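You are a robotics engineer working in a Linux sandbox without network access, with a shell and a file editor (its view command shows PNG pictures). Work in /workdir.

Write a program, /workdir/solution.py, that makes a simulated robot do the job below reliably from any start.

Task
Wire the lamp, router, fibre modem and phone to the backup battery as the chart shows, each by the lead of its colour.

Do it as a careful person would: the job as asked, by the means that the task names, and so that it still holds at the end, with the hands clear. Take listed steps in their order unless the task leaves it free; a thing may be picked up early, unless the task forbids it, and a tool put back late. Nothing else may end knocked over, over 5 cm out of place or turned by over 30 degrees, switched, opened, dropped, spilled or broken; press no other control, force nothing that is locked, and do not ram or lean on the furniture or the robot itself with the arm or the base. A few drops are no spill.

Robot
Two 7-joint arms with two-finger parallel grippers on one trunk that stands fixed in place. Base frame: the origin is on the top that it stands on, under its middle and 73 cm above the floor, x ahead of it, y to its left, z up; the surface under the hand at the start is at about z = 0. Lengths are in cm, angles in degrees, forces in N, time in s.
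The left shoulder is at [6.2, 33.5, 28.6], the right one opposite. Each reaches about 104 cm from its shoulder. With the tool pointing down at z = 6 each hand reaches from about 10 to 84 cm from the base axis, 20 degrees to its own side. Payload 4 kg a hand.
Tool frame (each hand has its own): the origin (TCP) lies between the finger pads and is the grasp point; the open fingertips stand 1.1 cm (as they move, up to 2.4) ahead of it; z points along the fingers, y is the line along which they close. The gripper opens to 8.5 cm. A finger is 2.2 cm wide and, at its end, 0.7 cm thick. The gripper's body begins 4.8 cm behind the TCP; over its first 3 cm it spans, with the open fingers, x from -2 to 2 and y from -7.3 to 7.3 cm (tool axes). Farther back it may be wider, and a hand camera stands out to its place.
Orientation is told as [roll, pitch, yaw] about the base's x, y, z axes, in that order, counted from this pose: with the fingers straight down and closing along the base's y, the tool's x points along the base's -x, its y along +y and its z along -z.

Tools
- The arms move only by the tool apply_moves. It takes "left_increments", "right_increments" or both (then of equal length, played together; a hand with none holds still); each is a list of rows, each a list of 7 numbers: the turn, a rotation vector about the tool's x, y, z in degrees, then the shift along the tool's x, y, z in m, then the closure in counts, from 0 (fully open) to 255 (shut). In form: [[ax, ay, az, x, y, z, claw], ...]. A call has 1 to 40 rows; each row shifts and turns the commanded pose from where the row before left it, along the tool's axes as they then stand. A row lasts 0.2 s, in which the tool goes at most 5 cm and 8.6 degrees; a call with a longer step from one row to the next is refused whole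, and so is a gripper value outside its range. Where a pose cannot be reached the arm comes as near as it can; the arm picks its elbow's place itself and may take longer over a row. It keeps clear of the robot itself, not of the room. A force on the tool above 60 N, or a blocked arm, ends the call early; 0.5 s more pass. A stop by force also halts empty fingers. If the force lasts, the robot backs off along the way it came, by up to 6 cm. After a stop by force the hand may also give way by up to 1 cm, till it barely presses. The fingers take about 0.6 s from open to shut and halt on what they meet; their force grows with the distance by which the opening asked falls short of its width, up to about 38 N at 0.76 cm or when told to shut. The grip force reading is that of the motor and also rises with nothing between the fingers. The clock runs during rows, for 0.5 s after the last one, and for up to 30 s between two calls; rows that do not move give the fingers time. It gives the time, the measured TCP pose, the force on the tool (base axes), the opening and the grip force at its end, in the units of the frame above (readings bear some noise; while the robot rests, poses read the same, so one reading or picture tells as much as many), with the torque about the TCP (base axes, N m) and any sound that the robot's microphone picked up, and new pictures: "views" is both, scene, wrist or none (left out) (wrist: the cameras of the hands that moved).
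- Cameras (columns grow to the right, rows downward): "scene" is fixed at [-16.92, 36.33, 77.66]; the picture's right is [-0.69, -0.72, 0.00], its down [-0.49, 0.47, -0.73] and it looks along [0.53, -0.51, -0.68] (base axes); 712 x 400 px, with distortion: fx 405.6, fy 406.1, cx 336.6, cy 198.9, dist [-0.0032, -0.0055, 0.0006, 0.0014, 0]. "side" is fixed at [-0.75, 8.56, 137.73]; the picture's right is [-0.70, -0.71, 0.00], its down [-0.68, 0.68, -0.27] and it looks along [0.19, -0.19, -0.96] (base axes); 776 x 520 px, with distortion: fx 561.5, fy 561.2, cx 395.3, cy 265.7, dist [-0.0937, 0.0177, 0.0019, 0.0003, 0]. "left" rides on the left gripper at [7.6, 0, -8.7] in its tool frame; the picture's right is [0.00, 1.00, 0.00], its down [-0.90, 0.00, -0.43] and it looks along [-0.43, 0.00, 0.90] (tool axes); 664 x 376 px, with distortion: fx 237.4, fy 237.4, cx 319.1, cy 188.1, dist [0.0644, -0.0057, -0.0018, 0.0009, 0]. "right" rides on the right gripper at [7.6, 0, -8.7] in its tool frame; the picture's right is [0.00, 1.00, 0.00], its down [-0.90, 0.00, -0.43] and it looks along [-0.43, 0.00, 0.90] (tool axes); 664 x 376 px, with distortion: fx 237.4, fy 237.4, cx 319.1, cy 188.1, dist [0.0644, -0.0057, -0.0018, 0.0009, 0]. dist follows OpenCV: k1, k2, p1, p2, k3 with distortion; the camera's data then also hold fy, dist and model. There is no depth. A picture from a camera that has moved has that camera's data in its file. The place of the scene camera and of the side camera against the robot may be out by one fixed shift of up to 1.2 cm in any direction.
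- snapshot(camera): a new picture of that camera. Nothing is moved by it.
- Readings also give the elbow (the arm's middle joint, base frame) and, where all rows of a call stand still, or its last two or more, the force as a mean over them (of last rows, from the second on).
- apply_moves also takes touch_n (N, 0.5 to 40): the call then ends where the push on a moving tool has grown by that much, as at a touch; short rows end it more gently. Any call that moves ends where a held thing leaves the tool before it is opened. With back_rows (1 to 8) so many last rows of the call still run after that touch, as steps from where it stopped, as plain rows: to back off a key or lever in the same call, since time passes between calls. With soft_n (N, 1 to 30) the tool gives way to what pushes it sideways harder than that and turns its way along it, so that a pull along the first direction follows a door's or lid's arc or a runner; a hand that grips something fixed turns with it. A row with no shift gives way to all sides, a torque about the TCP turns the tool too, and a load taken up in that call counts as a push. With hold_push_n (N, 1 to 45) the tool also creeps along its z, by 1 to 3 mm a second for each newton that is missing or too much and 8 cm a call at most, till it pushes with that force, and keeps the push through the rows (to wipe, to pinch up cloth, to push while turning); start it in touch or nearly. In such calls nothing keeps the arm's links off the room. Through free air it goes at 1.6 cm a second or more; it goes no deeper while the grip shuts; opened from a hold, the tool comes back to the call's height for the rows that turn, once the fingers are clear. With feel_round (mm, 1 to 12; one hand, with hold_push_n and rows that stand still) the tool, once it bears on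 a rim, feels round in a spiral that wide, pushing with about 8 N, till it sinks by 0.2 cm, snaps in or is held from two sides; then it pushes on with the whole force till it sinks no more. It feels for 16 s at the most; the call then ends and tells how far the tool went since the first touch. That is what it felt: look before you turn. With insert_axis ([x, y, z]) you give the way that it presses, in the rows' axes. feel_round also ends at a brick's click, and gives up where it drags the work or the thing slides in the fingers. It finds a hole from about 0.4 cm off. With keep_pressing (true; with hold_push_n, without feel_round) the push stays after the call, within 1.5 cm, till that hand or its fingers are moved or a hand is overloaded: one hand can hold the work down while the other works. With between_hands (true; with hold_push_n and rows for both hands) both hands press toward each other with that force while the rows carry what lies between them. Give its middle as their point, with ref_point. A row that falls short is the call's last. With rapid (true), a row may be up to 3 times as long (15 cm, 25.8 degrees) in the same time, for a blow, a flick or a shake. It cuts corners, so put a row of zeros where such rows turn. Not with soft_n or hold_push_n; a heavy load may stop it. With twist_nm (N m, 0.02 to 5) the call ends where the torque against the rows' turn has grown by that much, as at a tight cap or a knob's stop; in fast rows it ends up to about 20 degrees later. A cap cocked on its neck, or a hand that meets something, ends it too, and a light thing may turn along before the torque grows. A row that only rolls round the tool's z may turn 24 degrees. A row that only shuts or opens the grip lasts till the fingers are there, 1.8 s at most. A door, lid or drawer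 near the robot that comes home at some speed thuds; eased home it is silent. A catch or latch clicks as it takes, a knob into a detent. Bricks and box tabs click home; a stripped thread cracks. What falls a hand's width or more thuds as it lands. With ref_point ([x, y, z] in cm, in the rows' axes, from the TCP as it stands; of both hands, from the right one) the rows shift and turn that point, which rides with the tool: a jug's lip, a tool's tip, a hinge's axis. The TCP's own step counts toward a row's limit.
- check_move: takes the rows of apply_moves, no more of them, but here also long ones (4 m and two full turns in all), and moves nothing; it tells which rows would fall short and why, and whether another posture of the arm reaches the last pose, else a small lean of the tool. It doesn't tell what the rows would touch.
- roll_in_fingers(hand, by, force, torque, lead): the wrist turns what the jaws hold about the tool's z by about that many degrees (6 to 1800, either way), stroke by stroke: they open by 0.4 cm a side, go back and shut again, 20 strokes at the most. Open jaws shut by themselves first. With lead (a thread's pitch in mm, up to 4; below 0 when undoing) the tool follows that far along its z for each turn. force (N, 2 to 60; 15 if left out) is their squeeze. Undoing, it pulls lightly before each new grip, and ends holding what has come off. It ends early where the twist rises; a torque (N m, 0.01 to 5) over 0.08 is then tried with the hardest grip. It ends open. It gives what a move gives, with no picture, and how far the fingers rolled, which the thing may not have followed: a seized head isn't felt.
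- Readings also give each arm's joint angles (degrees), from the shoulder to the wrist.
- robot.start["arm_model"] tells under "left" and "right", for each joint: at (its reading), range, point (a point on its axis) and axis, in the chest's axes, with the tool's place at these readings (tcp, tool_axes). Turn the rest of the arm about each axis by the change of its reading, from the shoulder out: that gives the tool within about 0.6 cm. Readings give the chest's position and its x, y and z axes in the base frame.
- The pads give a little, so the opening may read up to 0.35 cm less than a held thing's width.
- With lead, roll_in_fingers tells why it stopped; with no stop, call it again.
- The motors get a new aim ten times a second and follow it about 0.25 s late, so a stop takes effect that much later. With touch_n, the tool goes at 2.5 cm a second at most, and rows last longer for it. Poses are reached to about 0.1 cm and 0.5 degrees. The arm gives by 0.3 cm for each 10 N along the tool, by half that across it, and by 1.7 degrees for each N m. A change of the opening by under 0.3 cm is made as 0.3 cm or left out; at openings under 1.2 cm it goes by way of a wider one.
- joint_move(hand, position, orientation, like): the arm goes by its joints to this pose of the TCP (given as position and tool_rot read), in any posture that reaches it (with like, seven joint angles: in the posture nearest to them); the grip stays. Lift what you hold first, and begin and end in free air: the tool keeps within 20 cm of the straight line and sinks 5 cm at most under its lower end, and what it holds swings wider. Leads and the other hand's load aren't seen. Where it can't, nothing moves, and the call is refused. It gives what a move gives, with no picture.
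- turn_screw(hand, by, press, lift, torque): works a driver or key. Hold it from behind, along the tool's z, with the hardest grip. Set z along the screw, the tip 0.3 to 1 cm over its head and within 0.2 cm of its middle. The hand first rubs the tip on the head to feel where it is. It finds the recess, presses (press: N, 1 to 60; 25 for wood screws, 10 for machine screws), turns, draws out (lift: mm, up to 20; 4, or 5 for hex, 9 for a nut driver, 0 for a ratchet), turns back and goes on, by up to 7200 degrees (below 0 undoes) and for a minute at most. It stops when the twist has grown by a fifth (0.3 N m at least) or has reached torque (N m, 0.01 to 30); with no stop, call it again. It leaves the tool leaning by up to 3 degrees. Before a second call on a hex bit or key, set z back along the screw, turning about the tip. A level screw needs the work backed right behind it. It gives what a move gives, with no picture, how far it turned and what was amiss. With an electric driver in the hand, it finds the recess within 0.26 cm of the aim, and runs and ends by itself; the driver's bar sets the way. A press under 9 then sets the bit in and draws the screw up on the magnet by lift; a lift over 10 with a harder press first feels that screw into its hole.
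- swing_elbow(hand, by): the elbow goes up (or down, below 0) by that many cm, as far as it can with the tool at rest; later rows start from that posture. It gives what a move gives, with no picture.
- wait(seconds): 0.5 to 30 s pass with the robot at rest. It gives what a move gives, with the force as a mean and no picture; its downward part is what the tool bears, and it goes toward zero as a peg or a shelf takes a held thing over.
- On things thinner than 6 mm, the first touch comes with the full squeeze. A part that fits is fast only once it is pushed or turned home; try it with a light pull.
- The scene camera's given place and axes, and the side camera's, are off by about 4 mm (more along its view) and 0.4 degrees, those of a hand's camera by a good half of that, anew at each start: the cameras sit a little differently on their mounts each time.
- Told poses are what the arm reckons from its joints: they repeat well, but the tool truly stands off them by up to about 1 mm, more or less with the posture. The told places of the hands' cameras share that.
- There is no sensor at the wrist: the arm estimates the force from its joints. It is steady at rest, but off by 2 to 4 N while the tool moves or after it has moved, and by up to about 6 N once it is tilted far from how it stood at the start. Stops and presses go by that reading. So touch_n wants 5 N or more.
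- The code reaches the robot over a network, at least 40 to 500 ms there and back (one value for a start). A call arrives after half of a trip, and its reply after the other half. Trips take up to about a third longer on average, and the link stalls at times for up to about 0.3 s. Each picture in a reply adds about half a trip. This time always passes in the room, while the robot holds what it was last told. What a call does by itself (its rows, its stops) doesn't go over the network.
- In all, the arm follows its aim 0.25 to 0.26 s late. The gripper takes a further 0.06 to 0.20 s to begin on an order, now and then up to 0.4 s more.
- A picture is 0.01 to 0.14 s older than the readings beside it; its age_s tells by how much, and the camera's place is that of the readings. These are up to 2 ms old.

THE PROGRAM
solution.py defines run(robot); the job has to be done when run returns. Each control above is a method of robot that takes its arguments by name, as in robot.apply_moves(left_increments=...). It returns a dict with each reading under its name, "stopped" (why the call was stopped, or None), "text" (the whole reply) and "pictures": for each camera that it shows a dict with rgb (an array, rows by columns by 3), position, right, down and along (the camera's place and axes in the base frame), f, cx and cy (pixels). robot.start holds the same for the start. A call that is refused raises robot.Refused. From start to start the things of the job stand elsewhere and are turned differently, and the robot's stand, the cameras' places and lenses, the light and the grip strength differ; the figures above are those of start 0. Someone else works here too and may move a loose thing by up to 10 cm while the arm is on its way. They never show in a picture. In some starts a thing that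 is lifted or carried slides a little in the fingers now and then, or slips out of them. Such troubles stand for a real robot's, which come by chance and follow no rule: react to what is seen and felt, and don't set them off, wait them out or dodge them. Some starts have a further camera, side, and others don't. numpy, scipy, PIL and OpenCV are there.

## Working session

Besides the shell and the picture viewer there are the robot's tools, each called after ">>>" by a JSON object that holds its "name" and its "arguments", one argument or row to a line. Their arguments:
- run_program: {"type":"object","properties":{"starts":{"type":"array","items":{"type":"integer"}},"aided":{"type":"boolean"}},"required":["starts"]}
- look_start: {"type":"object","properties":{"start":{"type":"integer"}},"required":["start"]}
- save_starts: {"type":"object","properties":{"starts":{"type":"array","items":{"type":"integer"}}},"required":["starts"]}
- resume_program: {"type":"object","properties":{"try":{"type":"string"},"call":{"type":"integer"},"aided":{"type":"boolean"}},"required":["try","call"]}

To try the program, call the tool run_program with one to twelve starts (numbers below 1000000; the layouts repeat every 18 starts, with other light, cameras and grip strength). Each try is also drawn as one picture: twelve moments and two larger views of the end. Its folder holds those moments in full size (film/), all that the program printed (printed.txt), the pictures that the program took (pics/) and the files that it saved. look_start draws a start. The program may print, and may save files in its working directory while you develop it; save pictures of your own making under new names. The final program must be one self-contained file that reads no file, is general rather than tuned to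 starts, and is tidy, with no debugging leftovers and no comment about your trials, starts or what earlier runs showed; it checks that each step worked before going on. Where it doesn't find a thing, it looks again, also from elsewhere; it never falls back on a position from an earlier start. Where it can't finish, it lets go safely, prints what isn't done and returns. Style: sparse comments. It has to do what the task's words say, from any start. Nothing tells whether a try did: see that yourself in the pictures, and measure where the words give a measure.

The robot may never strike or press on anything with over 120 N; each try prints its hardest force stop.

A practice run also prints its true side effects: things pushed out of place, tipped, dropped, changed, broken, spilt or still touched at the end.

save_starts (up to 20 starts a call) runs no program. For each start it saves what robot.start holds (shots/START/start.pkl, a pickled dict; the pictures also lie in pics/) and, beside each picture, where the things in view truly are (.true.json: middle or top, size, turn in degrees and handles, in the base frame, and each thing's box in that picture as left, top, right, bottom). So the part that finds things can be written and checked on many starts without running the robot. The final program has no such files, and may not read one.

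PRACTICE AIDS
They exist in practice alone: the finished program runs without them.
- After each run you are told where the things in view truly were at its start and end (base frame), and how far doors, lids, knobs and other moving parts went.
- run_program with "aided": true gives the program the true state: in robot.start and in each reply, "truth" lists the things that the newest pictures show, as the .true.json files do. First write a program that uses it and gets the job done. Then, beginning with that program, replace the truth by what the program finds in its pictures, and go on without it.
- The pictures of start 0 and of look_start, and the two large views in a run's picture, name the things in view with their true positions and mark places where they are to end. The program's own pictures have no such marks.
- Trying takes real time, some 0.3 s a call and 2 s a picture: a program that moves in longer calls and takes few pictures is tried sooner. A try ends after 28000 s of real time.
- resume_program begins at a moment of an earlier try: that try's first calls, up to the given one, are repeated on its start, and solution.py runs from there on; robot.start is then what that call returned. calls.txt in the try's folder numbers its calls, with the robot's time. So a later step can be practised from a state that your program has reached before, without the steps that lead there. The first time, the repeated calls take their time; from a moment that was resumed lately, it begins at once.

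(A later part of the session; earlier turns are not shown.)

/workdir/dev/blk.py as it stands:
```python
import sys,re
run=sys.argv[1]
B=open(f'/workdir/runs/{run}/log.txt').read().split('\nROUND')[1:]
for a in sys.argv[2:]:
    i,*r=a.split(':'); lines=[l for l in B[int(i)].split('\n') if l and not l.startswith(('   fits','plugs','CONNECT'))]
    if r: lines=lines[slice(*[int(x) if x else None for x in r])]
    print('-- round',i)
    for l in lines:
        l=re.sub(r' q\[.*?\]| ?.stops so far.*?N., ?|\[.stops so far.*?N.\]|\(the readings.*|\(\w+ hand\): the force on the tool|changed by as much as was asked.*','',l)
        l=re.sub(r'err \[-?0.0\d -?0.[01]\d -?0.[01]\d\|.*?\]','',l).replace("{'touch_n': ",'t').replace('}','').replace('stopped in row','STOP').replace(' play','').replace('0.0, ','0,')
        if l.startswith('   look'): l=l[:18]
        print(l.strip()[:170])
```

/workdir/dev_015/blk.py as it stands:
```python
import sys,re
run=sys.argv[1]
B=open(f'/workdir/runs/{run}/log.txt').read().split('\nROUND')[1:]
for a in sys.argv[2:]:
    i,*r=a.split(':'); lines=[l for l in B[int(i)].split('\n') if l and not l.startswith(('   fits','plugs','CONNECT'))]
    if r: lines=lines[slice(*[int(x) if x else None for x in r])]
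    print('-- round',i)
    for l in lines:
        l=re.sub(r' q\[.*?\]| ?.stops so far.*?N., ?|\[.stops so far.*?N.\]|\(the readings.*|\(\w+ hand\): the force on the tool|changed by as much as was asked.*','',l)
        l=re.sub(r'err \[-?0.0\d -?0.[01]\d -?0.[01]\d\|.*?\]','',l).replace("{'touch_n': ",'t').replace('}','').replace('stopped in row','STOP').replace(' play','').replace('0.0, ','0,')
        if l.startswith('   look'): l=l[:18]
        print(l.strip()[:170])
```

```bash
cd /workdir/dev; cat p2_row.py p3_chart.py p4_plug.py
```

```text
SOCKET_HEIGHT = 3.5
SOCKET_PITCH = 5.0  # between the battery's four outlets
OUTLETS = SOCKET_PITCH * np.array([1.5, 0.5, -0.5, -1.5])


def grey(view, blur=0.6):
    return cv2.GaussianBlur(view.rgb.astype(np.float32).mean(2), (0, 0), blur)


def ring_score(view, centres, along, spokes=8):
    """How much each place on an upright face looks like a round collar with a dark hole: 0 to 1."""
    image = grey(view)
    radii = np.array([0.12, 0.3, 0.5, 0.68, 0.95, 1.15])[:, None]
    angles = 2 * np.pi * (np.arange(spokes) + radii * 3) / spokes
    right, up = radii * np.cos(angles), radii * np.sin(angles)
    zones = np.array([view.sample(image, centres + a * along + b * UP, np.nan) for a, b in zip(right.flat, up.flat)])
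    zones = np.log(zones.reshape(right.shape + zones.shape[1:]) + 10)
    for slope in right, up:
        zones -= np.multiply.outer(slope, np.tensordot(slope[-2:], zones[-2:], 2) / (slope[-2:]**2).sum())
    levels = zones.mean(1)
    roundness = levels.var(0) / (zones.var((0, 1)) + 0.001)
    hole = levels[2:4].max(0) - levels[0]
    return np.nan_to_num(roundness * np.clip(hole / 0.15, 0, 1))


class Row:
    """The line of device fronts: its middle is the battery's, inward points into the sockets."""

    def __init__(self, middle, yaw):
        self.middle, self.yaw = np.array([*middle[:2], 0.0]), yaw
        self.inward, self.along = heading(yaw), heading(yaw + 90)

    def at(self, before, aside, z):
        return self.middle - before * self.inward + aside * self.along + z * UP

    def pose(self, before, aside, z, lean, yaw):
        return np.r_[self.at(before, aside, z), 0, -lean, self.yaw + yaw]

    def outlets(self):
        return [self.at(0, aside, SOCKET_HEIGHT) for aside in OUTLETS]

    def local(self, points):
        """Distance before the fronts, and to the left of the battery's middle."""
        return -(points - self.middle) @ self.inward, (points - self.middle) @ self.along


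def find_battery(views):
    """The row, from four evenly spaced collars that all views agree on."""
    step = 0.2
    xs, ys = np.arange(30, 62, step), np.arange(-45, 30, step)
    centres = grid(SOCKET_HEIGHT * UP, [0, 1, 0], [1, 0, 0], ys, xs)
    scores = [ndimage.maximum_filter(ring_score(view, centres, heading(90)), 3) for view in views]
    score = np.mean(scores, 0)
    best = (0.45, None)
    for yaw in np.arange(-16, 16.1, 1.0):
        comb = np.mean([np.roll(score, -np.round(s * heading(yaw + 90)[:2] / step).astype(int), (0, 1))
                        for s in OUTLETS], 0)
        i, j = np.unravel_index(comb.argmax(), comb.shape)
        if comb[i, j] > best[0]:
            best = (comb[i, j], Row([xs[i], ys[j]], yaw))
    log('battery score', best[0])  # DEV
    return best[1]


def find_devices(views, row, count):
    """The sockets in the row beside the battery, from left to right."""
    step = 0.12
    centres = grid(row.at(0, 0, SOCKET_HEIGHT), row.along, row.inward, np.arange(-52, 52, step), np.arange(-2.5, 2.5, step))
    scores = np.sort([ndimage.maximum_filter(ring_score(view, centres, row.along, 12), 3) for view in views], 0)
    score = ndimage.gaussian_filter(scores[-2:].mean(0), 0.7)
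    aside = row.local(centres)[1]
    score[np.abs(aside) < OUTLETS[0] + 6] = 0
    found = []
    while len(found) < count and score.max() > 0.6:
        peak = np.unravel_index(score.argmax(), score.shape)
        log('device', aside[peak].round(1), score[peak].round(2))  # DEV
        found.append(centres[peak])
        score[np.abs(aside - aside[peak]) < 7] = 0
    log('next best', score.max().round(2))  # DEV
    return sorted(found, key=lambda point: -row.local(point)[1])


def sight_socket(view, socket, row, reach=0.7):
    """The pixel of a socket's middle, near where it is expected, or None."""
    offsets = np.linspace(-reach, reach, 41)
    centres = grid(socket, row.along, UP, offsets, offsets)
    score = ndimage.gaussian_filter(ring_score(view, centres, row.along, 14), 1.0, mode="nearest")
    peak = np.unravel_index(score.argmax(), score.shape)
    if score[peak] < 0.6 or min(peak) < 2 or max(peak) > len(offsets) - 3:
        return None
    weights = np.clip(score - 0.93 * score[peak], 0, None)
    return view.project(np.tensordot(weights, centres, 2) / weights.sum())


def adjust(pictures, sockets, row):
    """Fits the sockets and both hand cameras' mounts to all sightings; the first four are the battery's."""
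    names = list(pictures)
    mounts, sockets = np.zeros((len(names), 6)), np.array(sockets)
    for reach in (1.6, 0.5):
        sightings = []
        for k, name in enumerate(names):
            for picture in pictures[name]:
                view = View(picture, mounts[k])
                for i, socket in enumerate(sockets):
                    ray = socket - view.position
                    if np.linalg.norm(ray) < 36 and unit(ray) @ row.inward > 0.4:
                        pixel = sight_socket(view, socket, row, reach)
                        if pixel is not None:
                            sightings.append((k, picture, i, pixel))

        def misfit(x):
            cameras, points = x[:mounts.size].reshape(mounts.shape), x[mounts.size:].reshape(-1, 3)
            pixels = [View(picture, cameras[k]).project(points[i]) - pixel for k, picture, i, pixel in sightings]
            return np.r_[np.ravel(pixels) / 0.5, (cameras / [0.13, 0.13, 0.35, 0.15, 0.15, 0.15]).ravel(),
                         (points[:, 2] - SOCKET_HEIGHT) / 0.015, np.diff(points[:4, :2], 2, axis=0).ravel() / 0.02,
                         (points - sockets).ravel() / 2]

        fit = least_squares(misfit, np.r_[mounts.ravel(), sockets.ravel()], loss="soft_l1", f_scale=2.0, max_nfev=15)
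        mounts, sockets = fit.x[:mounts.size].reshape(mounts.shape), fit.x[mounts.size:].reshape(-1, 3)
    counts = np.bincount([sighting[2] for sighting in sightings], minlength=len(sockets))
    log('adjust rms', np.sqrt(np.mean(fit.fun[:2 * len(sightings)]**2)).round(2) * 0.5, 'counts', counts, 'mounts', mounts.round(2).tolist())  # DEV
    return dict(zip(names, mounts)), sockets, counts


COLOURS = ("yellow", "red", "blue", "green")


def tints(rgb, dark=0.55):
    """For each lead colour, how much of each pixel it covers: 0 to 1. Colours darker than dark count for less."""
    image = cv2.GaussianBlur(rgb.astype(np.float32), (0, 0), 0.6)
    top, low = image.max(2), image.min(2)
    plain = (top - low < 0.22 * top) & (top > 70) & (top < 245)
    cast = np.median(image[plain], 0) if plain.mean() > 0.03 else np.full(3, 80.0)
    image *= cast.mean() / cast
    r, g, b = image.transpose(2, 0, 1)
    top = np.maximum(image.max(2), dark * cast.mean()) + 12
    measures = {"yellow": (np.minimum(r, g) - b - 0.6 * np.abs(g - 0.8 * r), 0.14, 0.44),
                "red": (r - np.maximum(g, b), 0.20, 0.62),
                "blue": (b - np.maximum(r, g), 0.08, 0.42),
                "green": (g - np.maximum(r, b), 0.03, 0.33)}
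    return {name: np.clip((excess / top - a) / (z - a), 0, 1) for name, (excess, a, z) in measures.items()}


def chart_lines(flat):
    """The box (left, top, width, height) of each colour's line, where all four lie under each other."""
    found = []
    for tint in tints(flat).values():
        boxes = cv2.connectedComponentsWithStats((tint > 0.7).astype(np.uint8))[2][1:]
        found.append([box[:4] for box in boxes if 70 < box[2] < 300 and box[2] > 3.5 * box[3]])
    for boxes in itertools.product(*found):
        left, top, width, height = np.array(boxes).T
        gaps = np.diff(np.sort(top + height / 2))
        if max(np.ptp(left), np.ptp(left + width)) < 0.15 * width.mean() and gaps.min() > 0.7 * gaps.max():
            return dict(zip(COLOURS, boxes)), gaps.mean()
    return None, None


def strokes(patch):
    """A picture of print without its lighting."""
    patch = np.log(patch + 25)
    return patch - cv2.GaussianBlur(patch, (0, 0), 5)


def lettering(view, socket, row, above):
    """The word over a socket or the voltage under it, seen square on and cut to its letters."""
    half, heights, spacing = (4.1, np.arange(2.9, 1.3, -0.05), 11) if above else (2.3, np.arange(-1.2, -2.9, -0.05), 23)
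    patch = view.sample(grey(view, 0.3), grid(socket, -row.along, UP, np.arange(-half, half, 0.05), heights), np.nan)
    if np.isnan(patch).any():
        return None
    patch = strokes(patch)
    inked = patch.std(0) > 0.4 * np.percentile(patch.std(0), 85)
    runs = ndimage.label(ndimage.maximum_filter1d(inked, spacing))[0]
    columns = np.flatnonzero(inked & (runs == runs[len(runs) // 2]))
    return patch[:, max(columns[0] - spacing // 4, 0):columns[-1] + spacing // 4] if len(columns) > 20 else None


def likeness(tag, words, share):
    """How well the best view of a word, light on dark or the reverse, fits a tag over the first share of its length."""
    best = 0.0
    for word in words:
        whole = (0.0, 0.0)
        for scale in np.arange(0.7, 1.5, 0.02):
            sized = cv2.resize(word, None, fx=scale, fy=scale)
            rows, columns = sized.shape
            if rows <= tag.shape[0] and columns <= tag.shape[1]:
                fits = cv2.matchTemplate(tag, sized, cv2.TM_CCOEFF_NORMED)
                i, j = np.unravel_index(np.abs(fits).argmax(), fits.shape)
                part = (slice(rows // 7, -rows // 7), slice(columns // 14, int(share * columns)))
                fit = np.corrcoef(tag[i:i + rows, j:j + columns][part].ravel(), sized[part].ravel())[0, 1]
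                whole = max(whole, (abs(fits[i, j]), abs(fit)))
        best = max(best, whole[1])
    return best


def pairing(scores):
    """The best column for each row, and by how much that beats any other pairing."""
    rows = range(len(scores))
    ranked = sorted(itertools.permutations(rows), key=lambda columns: -scores[rows, columns].sum())
    return ranked[0], scores[rows, ranked[0]].sum() - scores[rows, ranked[1]].sum()


def read_chart(view, room, views):
    """How well each colour's tags on the chart match the labels of the outlets and of the devices, or None."""
    row, count = room.row, len(OUTLETS)
    flat = view.sample(view.rgb, grid(row.at(-20, 0, 0), -row.along, UP, np.arange(-45, 45, 0.1), np.arange(60, 0, -0.1)))
    lines, pitch = chart_lines(flat)
    if lines is None:
        return None
    flat = flat.astype(np.float32).mean(2)
    volts, names = [], []
    for socket in room.sockets:
        near = sorted(views, key=lambda other: np.linalg.norm(other.position - socket))
        near = list(itertools.islice((other for other in near if sight_socket(other, socket, row, 0.3) is not None), 4))
        for words, above in (volts, False), (names, True):
            words.append([word for other in near if (word := lettering(other, socket, row, above)) is not None])
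    outlets, devices = [], []
    for left, top, width, height in lines.values():
        band = flat[int(top + height / 2 - 0.5 * pitch):int(top + height / 2 + 0.5 * pitch)]
        volt, name = [strokes(cv2.resize(band[:, max(int(a), 0):int(b)], None, fx=55 / pitch, fy=55 / pitch))
                      for a, b in ((left - 0.75 * width, left), (left + width, left + 1.95 * width))]
        by_volts = np.array([likeness(volt, words, 0.5) for words in volts])
        outlets.append(by_volts[:count])
        devices.append(by_volts[count:] + [likeness(name, words, 0.95) for words in names[count:]])
    log('chart', np.c_[outlets, devices].round(2))  # DEV
    return np.array([outlets, devices])


PLUG_HALF = np.array([1.5, 0.8, 0.8])  # of the body; the pin stands out ahead of it and the boot behind
PIN = 1.0
LEAD = 54.0  # from the middle of one plug to that of the other
CABLE_HEIGHT = 0.4
MAP_STEP = 0.15
LYING = [1, 1, 0, 0, 0, 20]  # how far the pose of a plug that lies flat may stray in a fit


def tube(*rings):
    return np.array([[x, *(radius * heading(angle)[:2])] for x, radius in rings for angle in range(0, 360, 45)])


CORNERS = np.array(list(itertools.product((-1, 1), repeat=3)))
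BODY = np.concatenate([CORNERS * (PLUG_HALF - 0.25 * (1 - unit(way))) for way in (CORNERS[1:] + 1.0)])
BOOT, STUB = tube((-1.5, 0.42), (-2.5, 0.3)), tube((-2.5, 0.2), (-3.2, 0.2))


class Plug:
    """A plug's pose: middle, then roll, pitch and yaw of axes whose x runs along the pin."""

    def __init__(self, pose, filled=1.0, spilt=0.0):
        self.pose = np.array(pose, float)
        self.middle, self.yaw = self.pose[:3], self.pose[5]
        self.axes = Rotation.from_euler("xyz", self.pose[3:], degrees=True).as_matrix()
        self.filled, self.spilt = filled, spilt
        self.clear = filled - spilt > 0.5

    def __repr__(self):  # DEV
        return f'Plug({self.pose.round(2).tolist()} f{self.filled:.2f} s{self.spilt:.2f})'  # DEV

    def place(self, points):
        return self.middle + np.asarray(points) @ self.axes.T

    def reversed(self):
        return Plug(self.pose * [1, 1, 1, -1, -1, 1] + [0, 0, 0, 0, 0, 180], self.filled, self.spilt)

    def rolled(self, angle):
        """The plug turned about its own axis, and raised as it rolls on the table."""
        rise = 0.55 * (np.abs(heading(angle)).sum() - 1)
        return Plug([*(self.middle + rise * UP), angle, *self.pose[4:]])

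    def outside(self, view, pixels, parts=(BODY, BOOT, STUB)):
        """How many pixels each pixel lies outside the outline of the parts."""
        distances = []
        for part in parts:
            corners = view.project(self.place(part))
            hull = corners[cv2.convexHull(corners.astype(np.float32), returnPoints=False)[:, 0]]
            normals = (np.roll(hull, -1, 0) - hull) @ [[0, -1], [1, 0]]
            normals /= np.linalg.norm(normals, axis=1, keepdims=True) + 1e-9
            distances.append((pixels @ normals.T - (normals * hull).sum(1)).max(1))
        return np.min(distances, 0)


def window(view, colour, plug, margin):
    """The pixels on and around a plug's body that no other colour hides, their tint, and pixels per cm."""
    scale = view.focal[0] / np.linalg.norm(plug.middle - view.position)
    corners = view.project(plug.place(BODY))
    low = np.maximum(corners.min(0) - margin * scale, 0).astype(int)
    high = np.minimum(corners.max(0) + margin * scale, view.rgb.shape[1::-1]).astype(int)
    v, u = np.mgrid[low[1]:max(high[1], low[1]), low[0]:max(high[0], low[0])].reshape(2, -1)
    pixels = np.c_[u, v].astype(float)
    keep = plug.outside(view, pixels, [BODY]) < margin * scale
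    keep &= np.max([tint[v, u] for name, tint in view.tints.items() if name != colour], 0) < 0.5
    return pixels[keep], view.tints[colour][v, u][keep], scale


def fit_plug(views, colour, guess, spread):
    """The pose that best fits the colour's outline in the views; spread says how far each part may stray."""
    guess, spread = np.array(guess, float), np.array(spread, float)
    free = np.flatnonzero(spread)

    def posed(x):
        pose = guess.copy()
        pose[free] += x[:len(free)] * spread[free]
        return Plug(pose)

    def misfit(x, windows, soft):
        plug = posed(x)
        out = [np.clip(0.5 - (plug.outside(view, pixels) - swell) / max(soft * scale, 2.5), 0, 1) - tint
               for view, (pixels, tint, scale), swell in zip(views, windows, x[len(free):])]
        return np.concatenate([*out, 1.5 * x])

    x = np.zeros(len(free) + len(views))
    for margin, soft in (1.1, 0.7), (0.4, 0.0):
        windows = [window(view, colour, posed(x), margin) for view in views]
        x = least_squares(misfit, x, args=(windows, soft), max_nfev=12, xtol=2e-3, ftol=1e-3).x
    plug, filled, spilt = posed(x), [], []
    for view in views:
        pixels, tint, scale = window(view, colour, plug, 0.8)
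        filled += list(tint[plug.outside(view, pixels, [BODY]) < -0.1 * scale])
        spilt += list(tint[plug.outside(view, pixels) > 0.2 * scale])
    return Plug(plug.pose, np.mean(filled or [0.0]), np.mean(spilt or [1.0]))


def hidden(view, points):
    """Whether points are out of the picture, or where the fingers may be."""
    u, v = np.moveaxis(view.project(points), -1, 0)
    return (v < 8) | (v > view.centre[1] + 0.1 * view.focal[1]) | (u < 8) | (u > view.rgb.shape[1] - 8)


def table_grid(row, z):
    return grid(row.at(0, 0, z), row.along, -row.inward, np.arange(-64, 64, MAP_STEP), np.arange(0.5, 46, MAP_STEP))


def blobs(view, colour, room):
    """Middles of the thick spots of a colour on the table."""
    points = table_grid(room.row, PLUG_HALF[2])
    masks = {name: (view.sample(tint, points) > 0.4).astype(np.uint8) for name, tint in view.tints.items()}
    own, disc = masks.pop(colour), cv2.getStructuringElement(cv2.MORPH_ELLIPSE, (7, 7))
    covered = cv2.morphologyEx(own, cv2.MORPH_CLOSE, disc) & cv2.dilate(np.max(list(masks.values()), 0), disc)
    depth = cv2.distanceTransform(own | covered, cv2.DIST_L2, 5) * MAP_STEP
    depth = cv2.GaussianBlur(depth, (0, 0), 2.5)
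    found = []
    while depth.max() > 0.42 and len(found) < 6:
        middle = points[np.unravel_index(depth.argmax(), depth.shape)]
        depth[np.linalg.norm(points - middle, axis=-1) < 2.0] = 0
        pixel = view.project(middle[None])
        if np.linalg.norm(middle - view.position) < 60 and all(room.plug_in(i).outside(view, pixel) > 1 for i in room.seated):
            found.append(middle)
    return found


def foreign(view, colour, points):
    """How much of the other leads' colours shows at points."""
    return np.max([view.sample(view.deep_tints[other], points) for other in COLOURS if other != colour], 0)


def boot_shows(view, colour, plug, doubt):
    """How much of the colour there is where the boot should be; what other leads hide counts by the doubt."""
    points = plug.place([[[x, 0, 0] for x in np.linspace(-2.4, -1.8, 7)]])
    return np.maximum(view.sample(view.deep_tints[colour], points), doubt * foreign(view, colour, points)).mean()


def backwards(views, colour, plug):
    """How much more a plug's front looks like a boot than its rear."""
    return np.mean([boot_shows(view, colour, plug.reversed(), 0.6) - boot_shows(view, colour, plug, 0.6) for view in views])


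def lying_plug(views, colour, middle):
    """The best fit of a plug that lies flat near a point."""
    def match(pose):
        plug = Plug(pose)
        inside = plug.place([[x, y, 0] for x in (-1.2, 0, 1.2) for y in (-0.5, 0.5)] + [[x, 0, 0] for x in (-2, -2.6, -3.2)] * 2)
        outside = plug.place([[2.6, y, 0] for y in (-0.3, 0, 0.3)] + [[x, y, 0] for x in (-2.5, 0) for y in (-1.5, 1.5)])
        return sum(view.sample(view.tints[colour], inside[None]).sum() - view.sample(view.tints[colour], outside[None]).sum()
                   for view in views)

    guesses = [np.r_[middle + shift * heading(yaw), 0, 0, yaw] for yaw in range(-180, 180, 15) for shift in (-0.4, 0.3, 1.0)]
    plug = fit_plug(views, colour, max(guesses, key=match), LYING)
    return fit_plug(views, colour, plug.reversed().pose, LYING) if backwards(views, colour, plug) > 0.1 else plug


def find_plugs(views, colour, room):
    """The plugs of a colour that lie on the table, the clearest first."""
    fits = [lying_plug([view], colour, middle) for view in views for middle in blobs(view, colour, room)]
    log('   fits', colour, fits)  # DEV
    plugs = []
    for plug in sorted(fits, key=lambda plug: plug.spilt - plug.filled):
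        if (plug.clear or plug.filled > 0.75) and all(np.linalg.norm(plug.middle - other.middle) > 1.8 for other in plugs):
            plugs.append(plug)
    return plugs


def overhang(view, colour, plug, end):
    """Seen from behind and above, how far the body's front (1) or rear (-1) edge lies beyond where it should.

    Not a number where other leads hide the edge."""
    along, lines = np.arange(0.2, 3.0, 0.02), np.array([-0.3, 0.3] if end > 0 else [-0.58, 0.58])
    forward, left, up = plug.axes.T
    points = grid(plug.middle + end * 0.73 * up, end * forward, left, along, lines)
    tint = ndimage.gaussian_filter1d(view.sample(view.deep_tints[colour], points), 2)
    bare = tint < 0.5 * np.maximum.accumulate(tint, 1).clip(0.3)
    bare[:, -1] = True
    edges = [edge for edge, cover in zip(bare.argmax(1), foreign(view, colour, points)) if cover[edge:edge + 8].max() < 0.3]
    return along[min(edges)] - 1.43 if edges else np.nan


def pin_ahead(view, colour, plug):
    """Whether a held plug shows no boot in front, and one behind unless another lead hides it."""
    return not overhang(view, colour, plug, 1) > 0.8 and boot_shows(view, colour, plug, 1.0) > 0.7


def sideways(view, colour, plug):
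    """How far to its left the front half of a plug's top lies."""
    offsets = np.arange(-1.3, 1.31, 0.02)
    tint = view.sample(view.tints[colour], grid(plug.place([0, 0, 0.6]), *plug.axes.T[:2], np.arange(0.2, 1.0, 0.1), offsets))
    return offsets @ tint.mean(1) / (tint.mean(1).sum() + 1e-6)


class LeadMap:
    """The leads from above, each place taken from the view that sees it best."""

    def __init__(self, views, room):
        self.views, self.room = views, room
        points = table_grid(room.row, CABLE_HEIGHT)
        self.corner = np.array(room.row.local(points[0, 0]))
        best = self.best_view(points)
        self.tints = {colour: np.choose(best, [view.sample(view.tints[colour], points) for view in views]) for colour in COLOURS}
        self.any = (np.max(list(self.tints.values()), 0) > 0.4).astype(np.float32)

    def best_view(self, points):
        return np.argmin([np.linalg.norm(points - view.position, axis=-1) + 100 * hidden(view, points) for view in self.views], 0)

    def read(self, layer, points, outside=0.0):
        cells = np.array([values - start for values, start in zip(self.room.row.local(points), self.corner)]) / MAP_STEP
        return ndimage.map_coordinates(layer, cells, order=1, cval=outside)

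    def clutter(self, points):
        return self.read(self.any, points, 1.0).mean()

    def shows(self, colour, point):
        span = np.arange(-1.5, 1.6, 0.25)
        return self.read(self.tints[colour], grid(point, [1, 0, 0], [0, 1, 0], span, span)).max() > 0.4

    def follow(self, colour, point, yaw, length):
        """Points 0.5 cm apart along a cable, under others and across short gaps, for as far as it shows."""
        turns, track, lost, seen = np.arange(-36, 37, 4), [], 0, 0
        while len(track) < 2 * length and lost < 5:
            ways = np.array([heading(yaw + turn) for turn in turns])
            ahead = point + np.multiply.outer([0.5, 0.8, 1.2, 1.6], ways)
            own, covered = self.read(self.tints[colour], ahead).mean(0), self.read(self.any, ahead).mean(0)
            best = np.argmax(own + 0.15 * covered - 0.005 * np.abs(turns))
            point, yaw = point + 0.5 * ways[best], yaw + 0.7 * turns[best]
            track.append(point)
            lost, seen = (0, len(track)) if own[best] > 0.2 else (lost + 1 - 0.7 * covered[best], seen)
        return track[:seen]

    def tracks_from(self, colour, point):
        """The cables of a colour that lead away from a point."""
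        yaws = np.arange(0, 360, 4)
        ways = np.array([heading(yaw) for yaw in yaws])
        ring = self.read(self.tints[colour], point + np.multiply.outer([2.9, 3.3, 3.7], ways)).mean(0)
        ring = ndimage.gaussian_filter1d(ring, 1.0, mode="wrap")
        peaks = (ring > 0.2) & (ring == ndimage.maximum_filter1d(ring, 7, mode="wrap"))
        return [self.follow(colour, point + 2.5 * way, yaw, 28) for way, yaw in zip(ways[peaks], yaws[peaks])]

    def track_from_socket(self, colour, socket):
        boot = self.room.plug_in(socket).place([-2.5, 0, 0])
        eye = self.views[self.best_view(boot)].position
        seen = eye + (boot - eye) * (eye[2] - CABLE_HEIGHT) / (eye[2] - boot[2])
        return self.follow(colour, seen, self.room.row.yaw + 180, LEAD - 2.5)

    def handles(self, colour, track, start=2.5):
        """Stretches of a track that begins so far from a plug: their clutter, pose and distance from that plug."""
        along = np.arange(-1.3, 1.4, 0.2)
        sides = [[x, side * y, 0] for x in along for y in np.arange(0.7, 1.9, 0.15) for side in (-1, 1)]
        middle = [[x, y, 0] for x in along for y in np.linspace(-0.75, 0.75, 11)]
        found = []
        for k in range(2, min(len(track) - 2, int(2 * (36 - start))), 2):
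            way = track[k - 2] - track[k + 2]
            handle = Plug([*track[k][:2], CABLE_HEIGHT, 0, 0, bearing(way)])
            doubled = 2.5 * max(self.clutter(handle.place(middle)) - 0.38, 0)
            shared = 3 * sum(self.read(self.tints[other], handle.place(middle)).mean() for other in COLOURS if other != colour)
            found.append((self.clutter(handle.place(sides)) + doubled + shared, handle, start + 0.5 * k))
        return found
```

```bash
cd /workdir/dev; cat p5_room.py p6_survey.py p7_grip.py p8_plan.py
```

```text
def hand_points(opening):
    """Points on the outside of the gripper, its camera and the wrist, in the tool's frame."""
    half = opening / 2
    depths = np.arange(2.4, -8.1, -0.8)
    known = [-8.0, -7.0, -2.7, -1.0, 2.4]
    wide = np.interp(depths, known, [6.0, 6.1 + 0.15 * opening, min(half + 3.25, 7.4), half + 1.5, half + 0.7])
    thick = np.interp(depths, known, [2.0, 2.0, 1.95, 1.2, 1.1])
    points = [[a * x, b * y, z] for x, y, z in zip(thick, wide, depths) for a in (-1, -0.5, 0, 0.5, 1) for b in (-1, -0.6, 0.6, 1)]
    for z in np.arange(-7.8, -31, -2.5):
        points += [heading(angle) * (3.75 if z > -15 else 4.6) + z * UP for angle in range(0, 360, 30)]
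    points += itertools.product((6.0, 10.2), (-2.8, 0, 2.8), (-7.5, -10.0, -12.5))
    return np.array(points + list(itertools.product([-6.0], (-2, 0, 2), (-12.5, -14.5))))


class Room:
    """What the hands have to keep clear of."""

    def __init__(self, row, sockets, arms):
        self.row, self.sockets = row, sockets
        self.posts = [(arm.chain.shoulder[:2], 6.5) for arm in arms] + [(np.array([2.0, 0.0]), 6.0)]
        self.seated = set()

    def plug_in(self, socket, out=0.0):
        """A plug in line with a socket, its body so far out from the face."""
        return Plug(np.r_[self.sockets[socket] - (PLUG_HALF[0] + out) * self.row.inward, 0, 0, self.row.yaw])

    def gap(self, points):
        """Roughly how far each point is from the nearest fixed thing."""
        (before, aside), z = self.row.local(points), points[..., 2]
        gaps = [np.maximum(before, z - 7.0),
                np.maximum.reduce([before, z - 10.0, np.abs(aside) - 11.0]),
                np.maximum(before + 4.5, z - 21.0),
                before + 19.0, 64.0 - np.abs(aside)]
        gaps += [np.linalg.norm(points[..., :2] - centre, axis=-1) - radius for centre, radius in self.posts]
        for i, socket in enumerate(self.sockets):
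            beside = np.abs(aside - self.row.local(socket)[1])
            if i >= len(OUTLETS):
                gaps.append(np.maximum.reduce([before - 0.8, beside - 5.0, np.abs(z - 26.5) - 3.5]))
            if i in self.seated:
                gaps.append(np.maximum.reduce([before - 4.5, beside - 0.8, z - SOCKET_HEIGHT - 0.8]))
        return np.minimum.reduce(gaps)

    def clearance(self, poses, opening=OPEN):
        poses = np.array(poses)
        return self.gap(poses[:, None, :3] + hand_points(opening) @ axes_of(poses).transpose(0, 2, 1)).min()


class Survey:
    """Finds the sockets, calibrates the hand cameras on them and reads the chart."""

    def __init__(self, robot):
        self.left, self.right = self.arms = Arm(robot, "left"), Arm(robot, "right")
        self.pictures = {arm.name: [] for arm in self.arms}
        self.arm = self.left
        self.room = None

    def other(self, arm):
        return self.left if arm is self.right else self.right

    def bring(self, arm, poses, opening):
        """Parks the other hand and takes this one to the first pose of a path."""
        self.other(arm).park()
        self.arm = arm
        if opening < arm.width:
            arm.claw = claw_for(opening)
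        arm.travel(poses, lambda path: self.room is None or self.room.clearance(path, min(opening, arm.width)) > 0.5)
        if abs(opening - arm.width) > 0.3:
            arm.jaws(opening)

    def look_from(self, arm, poses):
        """A view from the first of the poses that the arm can take, or None."""
        for pose in poses:
            if (self.room is None or self.room.clearance([pose, overhead(pose)]) > 0.8) and arm.ease([pose]) > 0.3:
                try:
                    self.bring(arm, [pose], OPEN)
                    return arm.look()
                except Setback as setback:
                    log('look failed', setback)  # DEV
                    if arm.stopped or self.other(arm).stopped:
                        raise
        log('no pose', pose)  # DEV
        return None

    def peer(self, point, distance, z, yaw):
        """Adds a picture of a point in the row to those kept."""
        arm = self.left if self.room is None or self.room.row.local(point)[1] > 0 else self.right
        poses = (np.r_[point[:2] - distance * heading(yaw + turn)[:2], z, 0, -lean, yaw + turn]
                 for turn, lean in itertools.product((0, 15, -15, 30, -30), (20, 12, 6, 0)))
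        view = self.look_from(arm, poses)
        if view is not None:
            self.pictures[arm.name].append(view.picture)

    def views(self):
        return [View(picture, arm.mount) for arm in self.arms for picture in self.pictures[arm.name]]

    def find_row(self):
        for x, middle in (30, -6), (26, 6), (30, -16):
            for y, yaw in (middle + 8, -15), (middle - 6, 10):
                self.peer(np.array([x, y]), 0, 22, yaw)
            row = find_battery(self.views()[-2:])
            if row is not None:
                return row
        raise Setback("the battery was not found")

    def calibrate(self, sockets, row):
        """Fits the row and the cameras to the pictures kept, and tells whether every socket was seen enough."""
        mounts, sockets, counts = adjust(self.pictures, sockets, row)
        for arm in self.arms:
            arm.mount = mounts[arm.name]
        before, aside = row.local(sockets)
        yaw = row.yaw + np.degrees(np.arctan(np.polyfit(aside, before, 1)[0]))
        self.room = Room(Row(sockets[:len(OUTLETS)].mean(0), yaw), sockets, self.arms)
        log('sockets', sockets.round(2).tolist(), 'yaw', yaw)  # DEV
        return counts.min() >= 2

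    def find_sockets(self, variant):
        """Sweeps along the row, then looks closely at every socket. Each variant looks from other places."""
        back, turn = [(2, 25), (1, -20), (0, 0)][variant]
        row = self.room.row if self.room else self.find_row()
        self.room = Room(row, row.outlets(), self.arms)
        for aside, yaw in (2, -25), (14, 30), (32, 25), (-32, -30), (-14, -40), (-2, 10):
            self.peer(row.at(0, aside, 0), 9 + back, 13 + back, row.yaw + yaw + np.sign(aside) * turn)
        self.calibrate(row.outlets(), row)
        row = self.room.row
        devices = find_devices(self.views(), row, len(COLOURS))
        if len(devices) < len(COLOURS):
            raise Setback("not all devices were found")
        self.room = Room(row, row.outlets() + devices, self.arms)
        pairs = [row.at(0, side * SOCKET_PITCH, 0) for side in (1, -1)]
        for point in sorted(devices + pairs, key=lambda point: row.local(point)[1]):
            self.peer(point, 6.5 + back, 7.5, row.yaw + np.sign(row.local(point)[1]) * (5 + turn))
        if not self.calibrate(self.room.sockets, row):
            raise Setback("not all sockets were seen clearly")

    def read_wiring(self):
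        """For each colour the numbers of its outlet and of its device's socket."""
        row, readings = self.room.row, []
        for before, z, aside in (8, 38, 16), (6, 41, 4), (12, 36, 22), (8, 34, 8):
            view = self.look_from(self.left, (row.pose(before, aside, z, lean, -1.2 * aside) for lean in (62, 55, 48)))
            scores = view and read_chart(view, self.room, self.views())
            if scores is None:
                continue
            readings.append(scores)
            by_outlet, by_device = np.mean(readings, 0)
            (outlets, outlet_lead), (devices, device_lead) = pairing(by_outlet), pairing(by_device)
            log('wiring', outlets, outlet_lead, devices, device_lead)  # DEV
            rows = range(len(COLOURS))
            if (outlet_lead > 0.08 and by_outlet[rows, outlets].min() > 0.75
                    and device_lead > 0.4 and by_device[rows, devices].min() > 1.35):
                return {colour: (outlet, len(OUTLETS) + device) for colour, outlet, device in zip(COLOURS, outlets, devices)}
        raise Setback("the chart could not be matched to the labels")

    def survey(self):
        for tries_left in 2, 1, 0:
            try:
                self.find_sockets(tries_left)
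                return self.read_wiring()
            except Setback as setback:
                log('SURVEY', setback)  # DEV
                if not tries_left:
                    raise


TIP = 2.43  # from the TCP to the fingertips when they hold a plug
STANDOFF = PIN + 1.8
HOVER = 10.5
LEANS = (11, 8)  # enough to keep the wrist off the devices
HOME = 0.3  # a seated plug seems to stand out less than this
PUSHES = (28, 40, 40)
ROUNDS = 56
REACH_OF_LEAD = 48.5
CLOSE = 8.0  # a plug this near to the row is in the way of those to be seated
LOW, ABOVE_CABLES = 0.1, 0.55

# lean and bank tilt the hand along and across the plug, turn swaps its sides, back moves it toward the boot,
# floor is the fingertips' height over the table.
Style = collections.namedtuple("Style", "lean bank turn back floor opening", defaults=(0, 0, 0.2, LOW, 3.4))
TILTS = [(lean, bank, turn) for bank in (0, 14, -14, 24, -24) for lean in (0, -15, 15, 30) for turn in (0, 180)]
UPRIGHT = [Style(lean, opening=opening) for lean in LEANS for opening in (3.4, 2.6)]
BANKED = [Style(lean, side * bank, opening=2.6) for bank in (7, 14, 20) for side in (1, -1) for lean in LEANS]
PINCHES = [Style(*tilt, back=0, floor=0, opening=2.0) for tilt in TILTS if abs(tilt[1]) < 20]
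Plan = collections.namedtuple("Plan", "kind colour socket plug style arm route")


def cheapest(entries, count):
    return [item for _, item in sorted(entries, key=lambda entry: entry[0])[:count]]


def drawn_back(pose, by):
    return shifted(pose, -by * axes_of(pose)[:, 2])


def grip_pose(plug, style):
    plug = plug.rolled(style.bank)
    hand = Rotation.from_euler("xyz", [plug.pose[3:], [0, -style.lean, style.turn]], degrees=True)
    pose = np.r_[plug.place([-style.back, 0, 0]), (hand[0] * hand[1]).as_euler("xyz", degrees=True)]
    axes = axes_of(pose)
    lowest = pose[2] + (CORNERS * [1.1, style.opening / 2 + 0.7, 0] @ axes[2]).min()
    return drawn_back(pose, TIP - min((style.floor - lowest) / axes[2, 2], 0.6))


class Hold:
    """How a plug sits in the fingers."""

    def __init__(self, pose, plug, style):
        axes, plug = axes_of(pose), plug.rolled(style.bank)
        self.offset = (plug.middle - pose[:3]) @ axes * [1, 0, 1]
        self.axes = axes.T @ plug.axes

    def plug_at(self, pose):
        axes = axes_of(pose)
        return Plug(np.r_[pose[:3] + axes @ self.offset, Rotation.from_matrix(axes @ self.axes).as_euler("xyz", degrees=True)])

    def pose_for(self, plug, yaw):
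        """The hand's pose that puts the plug there, with its yaw counted near the one given."""
        axes = plug.axes @ self.axes.T
        pose = np.r_[plug.middle - axes @ self.offset, Rotation.from_matrix(axes @ DOWN).as_euler("xyz", degrees=True)]
        pose[5] = yaw + wrap(pose[5] - yaw)
        return pose


def painted(view, points, colours=COLOURS):
    return np.max([view.sample(view.tints[colour], points[None])[0] for colour in colours], 0) > 0.5


def crowding(views, colour, plug, style):
    """The share of the fingers' places beside a plug that leads take up, and of its top that they cover."""
    along = np.linspace(-1.3, 1.3, 9) - style.back
    beside = plug.place([[x, side * y, -0.5] for x in along for side in (-1, 1)
                         for y in np.arange(1.0, style.opening / 2 + 0.9, 0.2)])
    above = plug.place([[x, y, 1.0 if abs(x) < 1.5 else 0.4] for x in along for y in (-0.4, 0, 0.4)])
    view = min(views, key=lambda view: unit(plug.middle - view.position)[2] + 2 * hidden(view, plug.middle))
    others = [other for other in COLOURS if other != colour]
    own = painted(view, beside, [colour]) & (plug.outside(view, view.project(beside)) > 2.0)
    return (own | painted(view, beside, others)).mean(), painted(view, above, others).mean()


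def uncrowded(views, colour, plug, style):
    beside, above = crowding(views, colour, plug, style)
    return above < 0.06 and (beside < 0.03 or style.floor > LOW) and plug.clear and plug.spilt < 0.3


def fingers_fit(pose, style, neighbours):
    """Whether the open fingers stay off the other plugs."""
    points = pose[:3] + hand_points(style.opening) @ axes_of(pose).T
    return all((np.abs((points - other.middle) @ other.axes) - PLUG_HALF - [0.7, 0, 0]).max(1).min() > 0.25
               for other in neighbours)


class Planner(Survey):
    """Looks over the leads and works out how to take the next plug."""

    def __init__(self, robot):
        super().__init__(robot)
        self.wiring = {}
        self.table, self.plugs, self.map = [], {}, None
        self.laid = {}  # by colour: the socket that a plug was on its way to, and where it was put down
        self.tried = []  # ways and grips that have not brought a plug away, each with its place

    def times(self, what, place, within=0.8):
        return sum(tried == what and np.linalg.norm(at - place) < within for tried, at in self.tried)

    def forget(self, place):
        self.tried = [(what, at) for what, at in self.tried if np.linalg.norm(at - place) > 1.5]

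    def ends(self, colour):
        return [socket for socket in self.wiring[colour] if socket in self.room.seated]

    def open_ends(self, colour):
        return [socket for socket in self.wiring[colour] if socket not in self.room.seated]

    def before(self, plug):
        return self.room.row.local(plug.middle)[0]

    def look_over(self, arm, aside):
        row = self.room.row
        for before, z, lean in (13, 28, -14), (10, 26, 2):
            view = self.look_from(arm, (row.pose(before, aside, z, lean, arm.side * yaw) for yaw in (0, 20, -20, 40, -40)))
            if view is not None:
                self.table.append(view)
        if not self.table:
            raise Setback("the table could not be looked over")
        self.plugs = {colour: find_plugs(self.table, colour, self.room)[:len(self.open_ends(colour))]
                      for colour in COLOURS if self.open_ends(colour)}
        self.map = LeadMap(self.table, self.room)
        log('plugs', self.plugs)  # DEV

    def search(self, colour):
        """Looks from the sides as well while a loose plug of the colour is not seen clearly."""
        for arm in self.arm, self.other(self.arm):
            if sum(plug.clear for plug in self.plugs[colour]) < len(self.open_ends(colour)):
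                self.look_over(arm, 26 * arm.side)

    def pairs(self, colour):
        """The loose plugs with their sockets, the one to take first in front.

        The left plug of a lead's loop goes to the left socket, as the cable would curl otherwise."""
        plugs = sorted(self.plugs[colour], key=lambda plug: (not plug.clear, self.before(plug)))
        sockets = sorted(self.open_ends(colour), key=lambda socket: self.room.row.local(self.room.sockets[socket])[1])
        meant, place = self.laid.get(colour, (None, None))
        if meant in sockets:
            plugs.sort(key=lambda plug: np.linalg.norm(plug.middle - place))
            sockets.sort(key=lambda socket: socket != meant)
        elif len(plugs) == 2 and np.cross(plugs[0].axes[:, 0] + plugs[1].axes[:, 0], plugs[0].middle - plugs[1].middle)[2] > 0:
            sockets.reverse()
        return list(zip(plugs, sockets))

    def tethered(self, colour, poses):
        """Whether the lead is long enough for the hand to take these poses."""
        return all(np.linalg.norm(pose[:3] - self.room.plug_in(socket).middle) < REACH_OF_LEAD
                   for pose in poses for socket in self.ends(colour))

    def routes(self, colour, start, end):
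        """Ways to carry a plug between two poses that keep clear of the row and within the lead's length.

        Low ways come first: there a cable slides out from under others, where it would lift them from above."""
        row = self.room.row
        for height, retreat in itertools.product((8.5, 13, 19), (0, 4)):
            lifted, above = [raised(shifted(pose, -row.inward * np.clip(10 - row.local(pose[:3])[0], 0, 2 + retreat)), height)
                             for pose in (drawn_back(start, 4), end)]
            route = [drawn_back(start, 4), lifted, shifted((lifted + above) / 2, -row.inward * retreat), above, end]
            if self.tethered(colour, route[1:]) and self.room.clearance(between(route[:-1], 2.0, 10.0), 1.6) > 0.4:
                yield route

    def carrier(self, colour, plug, style, goal):
        """The arm and the route that take a plug to a goal most easily, or None."""
        pose = grip_pose(plug, style)
        end = Hold(pose, plug, style).pose_for(goal, pose[5])
        best = (0.15, None)
        for arm in self.arm, self.other(self.arm):
            if min(arm.ease([pose]), arm.ease([end])) > best[0]:
                for route in self.routes(colour, pose, end):
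                    ease = arm.ease([drawn_back(pose, HOVER), pose, *route])
                    if ease > 0.5:
                        return arm, route
                    if ease > best[0]:
                        best = (ease, (arm, route))
        return best[1]

    def fits(self, plug, style):
        """Whether this grip is new for the place, and the hand has room for it."""
        pose = grip_pose(plug, style)
        others = [other for plugs in self.plugs.values() for other in plugs
                  if np.linalg.norm(other.middle - plug.middle) > 1.2]
        return (not self.times(style, plug.middle) and fingers_fit(pose, style, others)
                and self.room.clearance([drawn_back(pose, by) for by in np.linspace(0, HOVER, 6)], style.opening) > 0.25)

    def clutter(self, plug):
        span = np.arange(-3.5, 3.6, 0.25)
        return self.map.clutter(plug.place(grid(np.zeros(3), [1, 0, 0], [0, 1, 0], span, span)))

    def free_spots(self, colour, socket, plug):
        """Bare places to lay down a plug, first those from which it can go straight to its socket."""
        row, spots = self.room.row, []
        for before, aside, share in itertools.product(range(9, 24, 2), range(-30, 31, 3), (0, 0.5, 1)):
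            spot = Plug(np.r_[row.at(before, aside, PLUG_HALF[2]), 0, 0, plug.yaw + share * wrap(row.yaw - plug.yaw)])
            move = np.linalg.norm(spot.middle - plug.middle)
            if move > 5:
                spots.append((200 * self.clutter(spot) + 0.4 * move + 0.2 * abs(aside) + 2 * share, spot))
        spots = cheapest(spots, 40)
        goal = self.room.plug_in(socket, STANDOFF)
        good = list(itertools.islice((spot for spot in spots if self.carrier(colour, spot, UPRIGHT[0], goal)), 4))
        return [Plug(raised(spot.pose, plug.middle[2])) for spot in good + spots[:5]]

    def tug_spots(self, colour, handle, distance, plug):
        """Places for a stretch of cable, so far from its plug, that trail the plug onto bare table."""
        row, spots = self.room.row, []
        for before, aside in itertools.product(range(12, 31, 2), range(-36, 37, 3)):
            place = row.at(before, aside, CABLE_HEIGHT)
            way, move = plug - place, np.linalg.norm(place - handle.middle)
            if move > 5 and all(np.linalg.norm(place - self.room.plug_in(end).middle) < LEAD - distance - 4 for end in self.ends(colour)):
                spot = Plug([*place, 0, 0, bearing(way)])
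                trailed = Plug(shifted(spot.pose, min(distance, np.linalg.norm(way)) * spot.axes[:, 0]))
                spots.append((200 * self.clutter(trailed) + 50 * self.clutter(spot) + 0.3 * move
                              + 0.04 * abs(wrap(spot.yaw - handle.yaw)) + 2 * max(CLOSE + 2 - self.before(trailed), 0)
                              + 2 * max(distance + 6 - np.linalg.norm(way), 0), spot))
        return cheapest(spots, 8)

    def aside_spots(self, colour, handle):
        """Places beside a stretch of cable that do not pull it tight."""
        def length(spot):
            return sum(np.linalg.norm(spot.middle - self.room.plug_in(end).middle) for end in self.ends(colour))

        spots = [Plug(shifted(handle.pose, shift * handle.axes[:, 1])) for shift in (6, -6, 4, -4)]
        return [spot for spot in spots if length(spot) < max(LEAD - 7, length(handle)) and self.before(spot) > 5]

    def plan_direct(self, colour, socket, plug):
        for style in UPRIGHT + BANKED + [style._replace(floor=ABOVE_CABLES) for style in UPRIGHT + BANKED[:4]]:
            if uncrowded(self.table, colour, plug, style) and self.fits(plug, style):
                if way := self.carrier(colour, plug, style, self.room.plug_in(socket, STANDOFF)):
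                    return Plan("direct", colour, socket, plug, style, *way)

    def plan_shift(self, kind, colour, socket, plug, styles, find_spots):
        spots = None
        for style in styles:
            if self.fits(plug, style) and any(arm.ease([grip_pose(plug, style)]) > 0.3 for arm in self.arms):
                spots = find_spots() if spots is None else spots
                for spot in spots:
                    if way := self.carrier(colour, plug, style, spot):
                        return Plan(kind, colour, socket, plug, style, *way)

    def plan_move(self, colour, socket, plug):
        for floor in LOW, ABOVE_CABLES:
            if uncrowded(self.table, colour, plug, Style(0, floor=floor, opening=2.6)):
                styles = (Style(*tilt, floor=floor, opening=2.6) for tilt in TILTS if floor == LOW or abs(tilt[1]) < 20)
                if plan := self.plan_shift("move", colour, socket, plug, styles, lambda: self.free_spots(colour, socket, plug)):
                    return plan

    def plan_free(self, colour, socket, place, own):
        """Pulls a plug clear by one of its own cable's handles, or moves aside a cable that lies on it."""
        options = [(60 * clutter + 0.7 * distance, (colour, handle, distance)) for clutter, handle, distance in own]
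        for other in COLOURS:
            if other != colour and self.map.shows(other, place):
                options += [(60 * clutter + distance + 4, (other, handle, distance))
                            for track in self.map.tracks_from(other, place) for clutter, handle, distance in self.map.handles(other, track[:20])]
        options = [(cost + 6 * self.times("pinch", option[1].middle, 2.5), option) for cost, option in options]
        for held, handle, distance in cheapest(options, 12):
            if held == colour:
                plan = self.plan_shift("tug", held, socket, handle, PINCHES, lambda: self.tug_spots(held, handle, distance, place))
            else:
                plan = self.plan_shift("tug", held, None, handle, PINCHES, lambda: self.aside_spots(held, handle))
            if plan:
                self.tried.append(("pinch", handle.middle))
                return plan

    def plan_tug(self, colour, socket, plug):
        track = self.map.follow(colour, plug.place([-2, 0, 0]), plug.yaw + 180, 28)
        tracks = [track] if plug.clear and len(track) > 6 else self.map.tracks_from(colour, plug.middle)
        return self.plan_free(colour, socket, plug.middle, [handle for track in tracks for handle in self.map.handles(colour, track)])

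    def plan(self, colour):
        """Straight to the socket if possible; else the plug is first moved, or freed from the cables.

        A plug close before the row goes first, as the seated plugs would later be in its way.
        One that is not seen at all is looked for at the end of the cable from its seated twin."""
        pairs = self.pairs(colour)
        urgent = any(self.before(plug) < CLOSE for plug, _ in pairs[:1])
        options = [((self.times(way, plug.middle, 1.5) // 2, urgent * k), (way, plug, socket))
                   for way in (self.plan_direct, self.plan_move, self.plan_tug) for k, (plug, socket) in enumerate(pairs)]
        for way, plug, socket in cheapest(options, len(options)):
            if plan := way(colour, socket, plug):
                self.tried += [(way, plug.middle), (plan.style, plan.plug.middle)]
                return plan
        for end in self.ends(colour):
            if track := self.map.track_from_socket(colour, end)[::-1]:
                place = pairs[0][0].middle if pairs else track[0]
                return self.plan_free(colour, self.open_ends(colour)[0], place, self.map.handles(colour, track, LEAD - 2.5 - 0.5 * len(track)))
```

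```bash
cd /workdir; ls tries 2>/dev/null | tail -30; ls; python3 dev/blk.py 018_start59 6 | cut -c1-260 | tail -22
```

```text
__pycache__
dev
dev_015
pics
runs
shots
solution.py
start0
view
t588 l [39.96 -28.63 10.10|2 -8 -1] err [-0.10 -0.06 0.25|-0.4 -1.0 0.1] F [3.2 0.2 -0.3] w2.76 t14
INSPECT blue 6
t589 l [39.96 -28.63 12.00|2 -8 -1] err [-0.05 -0.02 0.32|-0.4 -1.0 0.0] F [2.4 -0.5 -0.9] w2.76 t14
t590 l [39.96 -28.49 11.18|0 -11 0]  F [0.7 -0.1 1.5] w2.76 t14
look left 41 [
seated [0.15] f1.00
t593 l [43.76 -28.49 7.75|0 -11 0]  F [2.8 0.7 0.6] w2.76 t10
t595 l [44.24 -28.49 5.29|0 -11 0]  F [3.7 0.0 0.9] w2.76 t8
t596 l [44.24 -28.49 5.29|0 -11 0]  F [2.8 0.1 1.5] w1.61
t599 l [47.17 -28.49 5.29|0 -11 0] err [-2.95 -0.06 0.14|0.3 0.4 -0.0] F [1.9 0.8 -0.2] w1.61 t28 ["STOP 9
pushed 28 [-0.17] False
t602 l [48.19 -28.49 5.29|0 -11 0] err [-3.92 -0.06 0.19|1.1 1.8 -0.6] F [1.6 1.6 0.3] w1.61 t40 ["STOP 12
pushed 40 [-0.17] False
t605 l [48.21 -28.49 5.29|0 -11 0] err [-3.83 -0.08 0.26|2.3 4.0 -1.0] F [0.1 2.3 -0.6] w1.61 t40 ["STOP 13
pushed 40 [-0.13] False
t608 l [41.50 -28.49 5.29|0 -11 0] err [0.19 -0.05 0.48|2.3 3.9 -1.1] F [3.2 -0.1 0.0] w1.61 t40 ['heard: pop']
SETBACK the blue plug would not go home
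t611 l [37.39 -28.54 8.50|0 -11 -1]  F [2.4 -0.5 0.7] w1.61 t14
t613 l [37.39 -28.54 4.71|0 -11 -1]  F [1.0 -0.1 -0.3] w1.61 t14
t615 l [37.39 -28.54 2.81|0 -11 -1] err [-0.01 -0.03 0.22|-0.3 0.0 -0.0] F [0.7 1.3 4.9] w1.61 t7
t616 l [37.39 -28.54 2.81|0 -11 -1] err [-0.01 -0.02 0.20|-0.2 0.0 -0.1] F [1.1 -0.1 0.7] w2.76
t619 l [36.90 -28.54 8.26|0 -11 -1]  F [1.5 0.6 0.0] w2.76 t14
```

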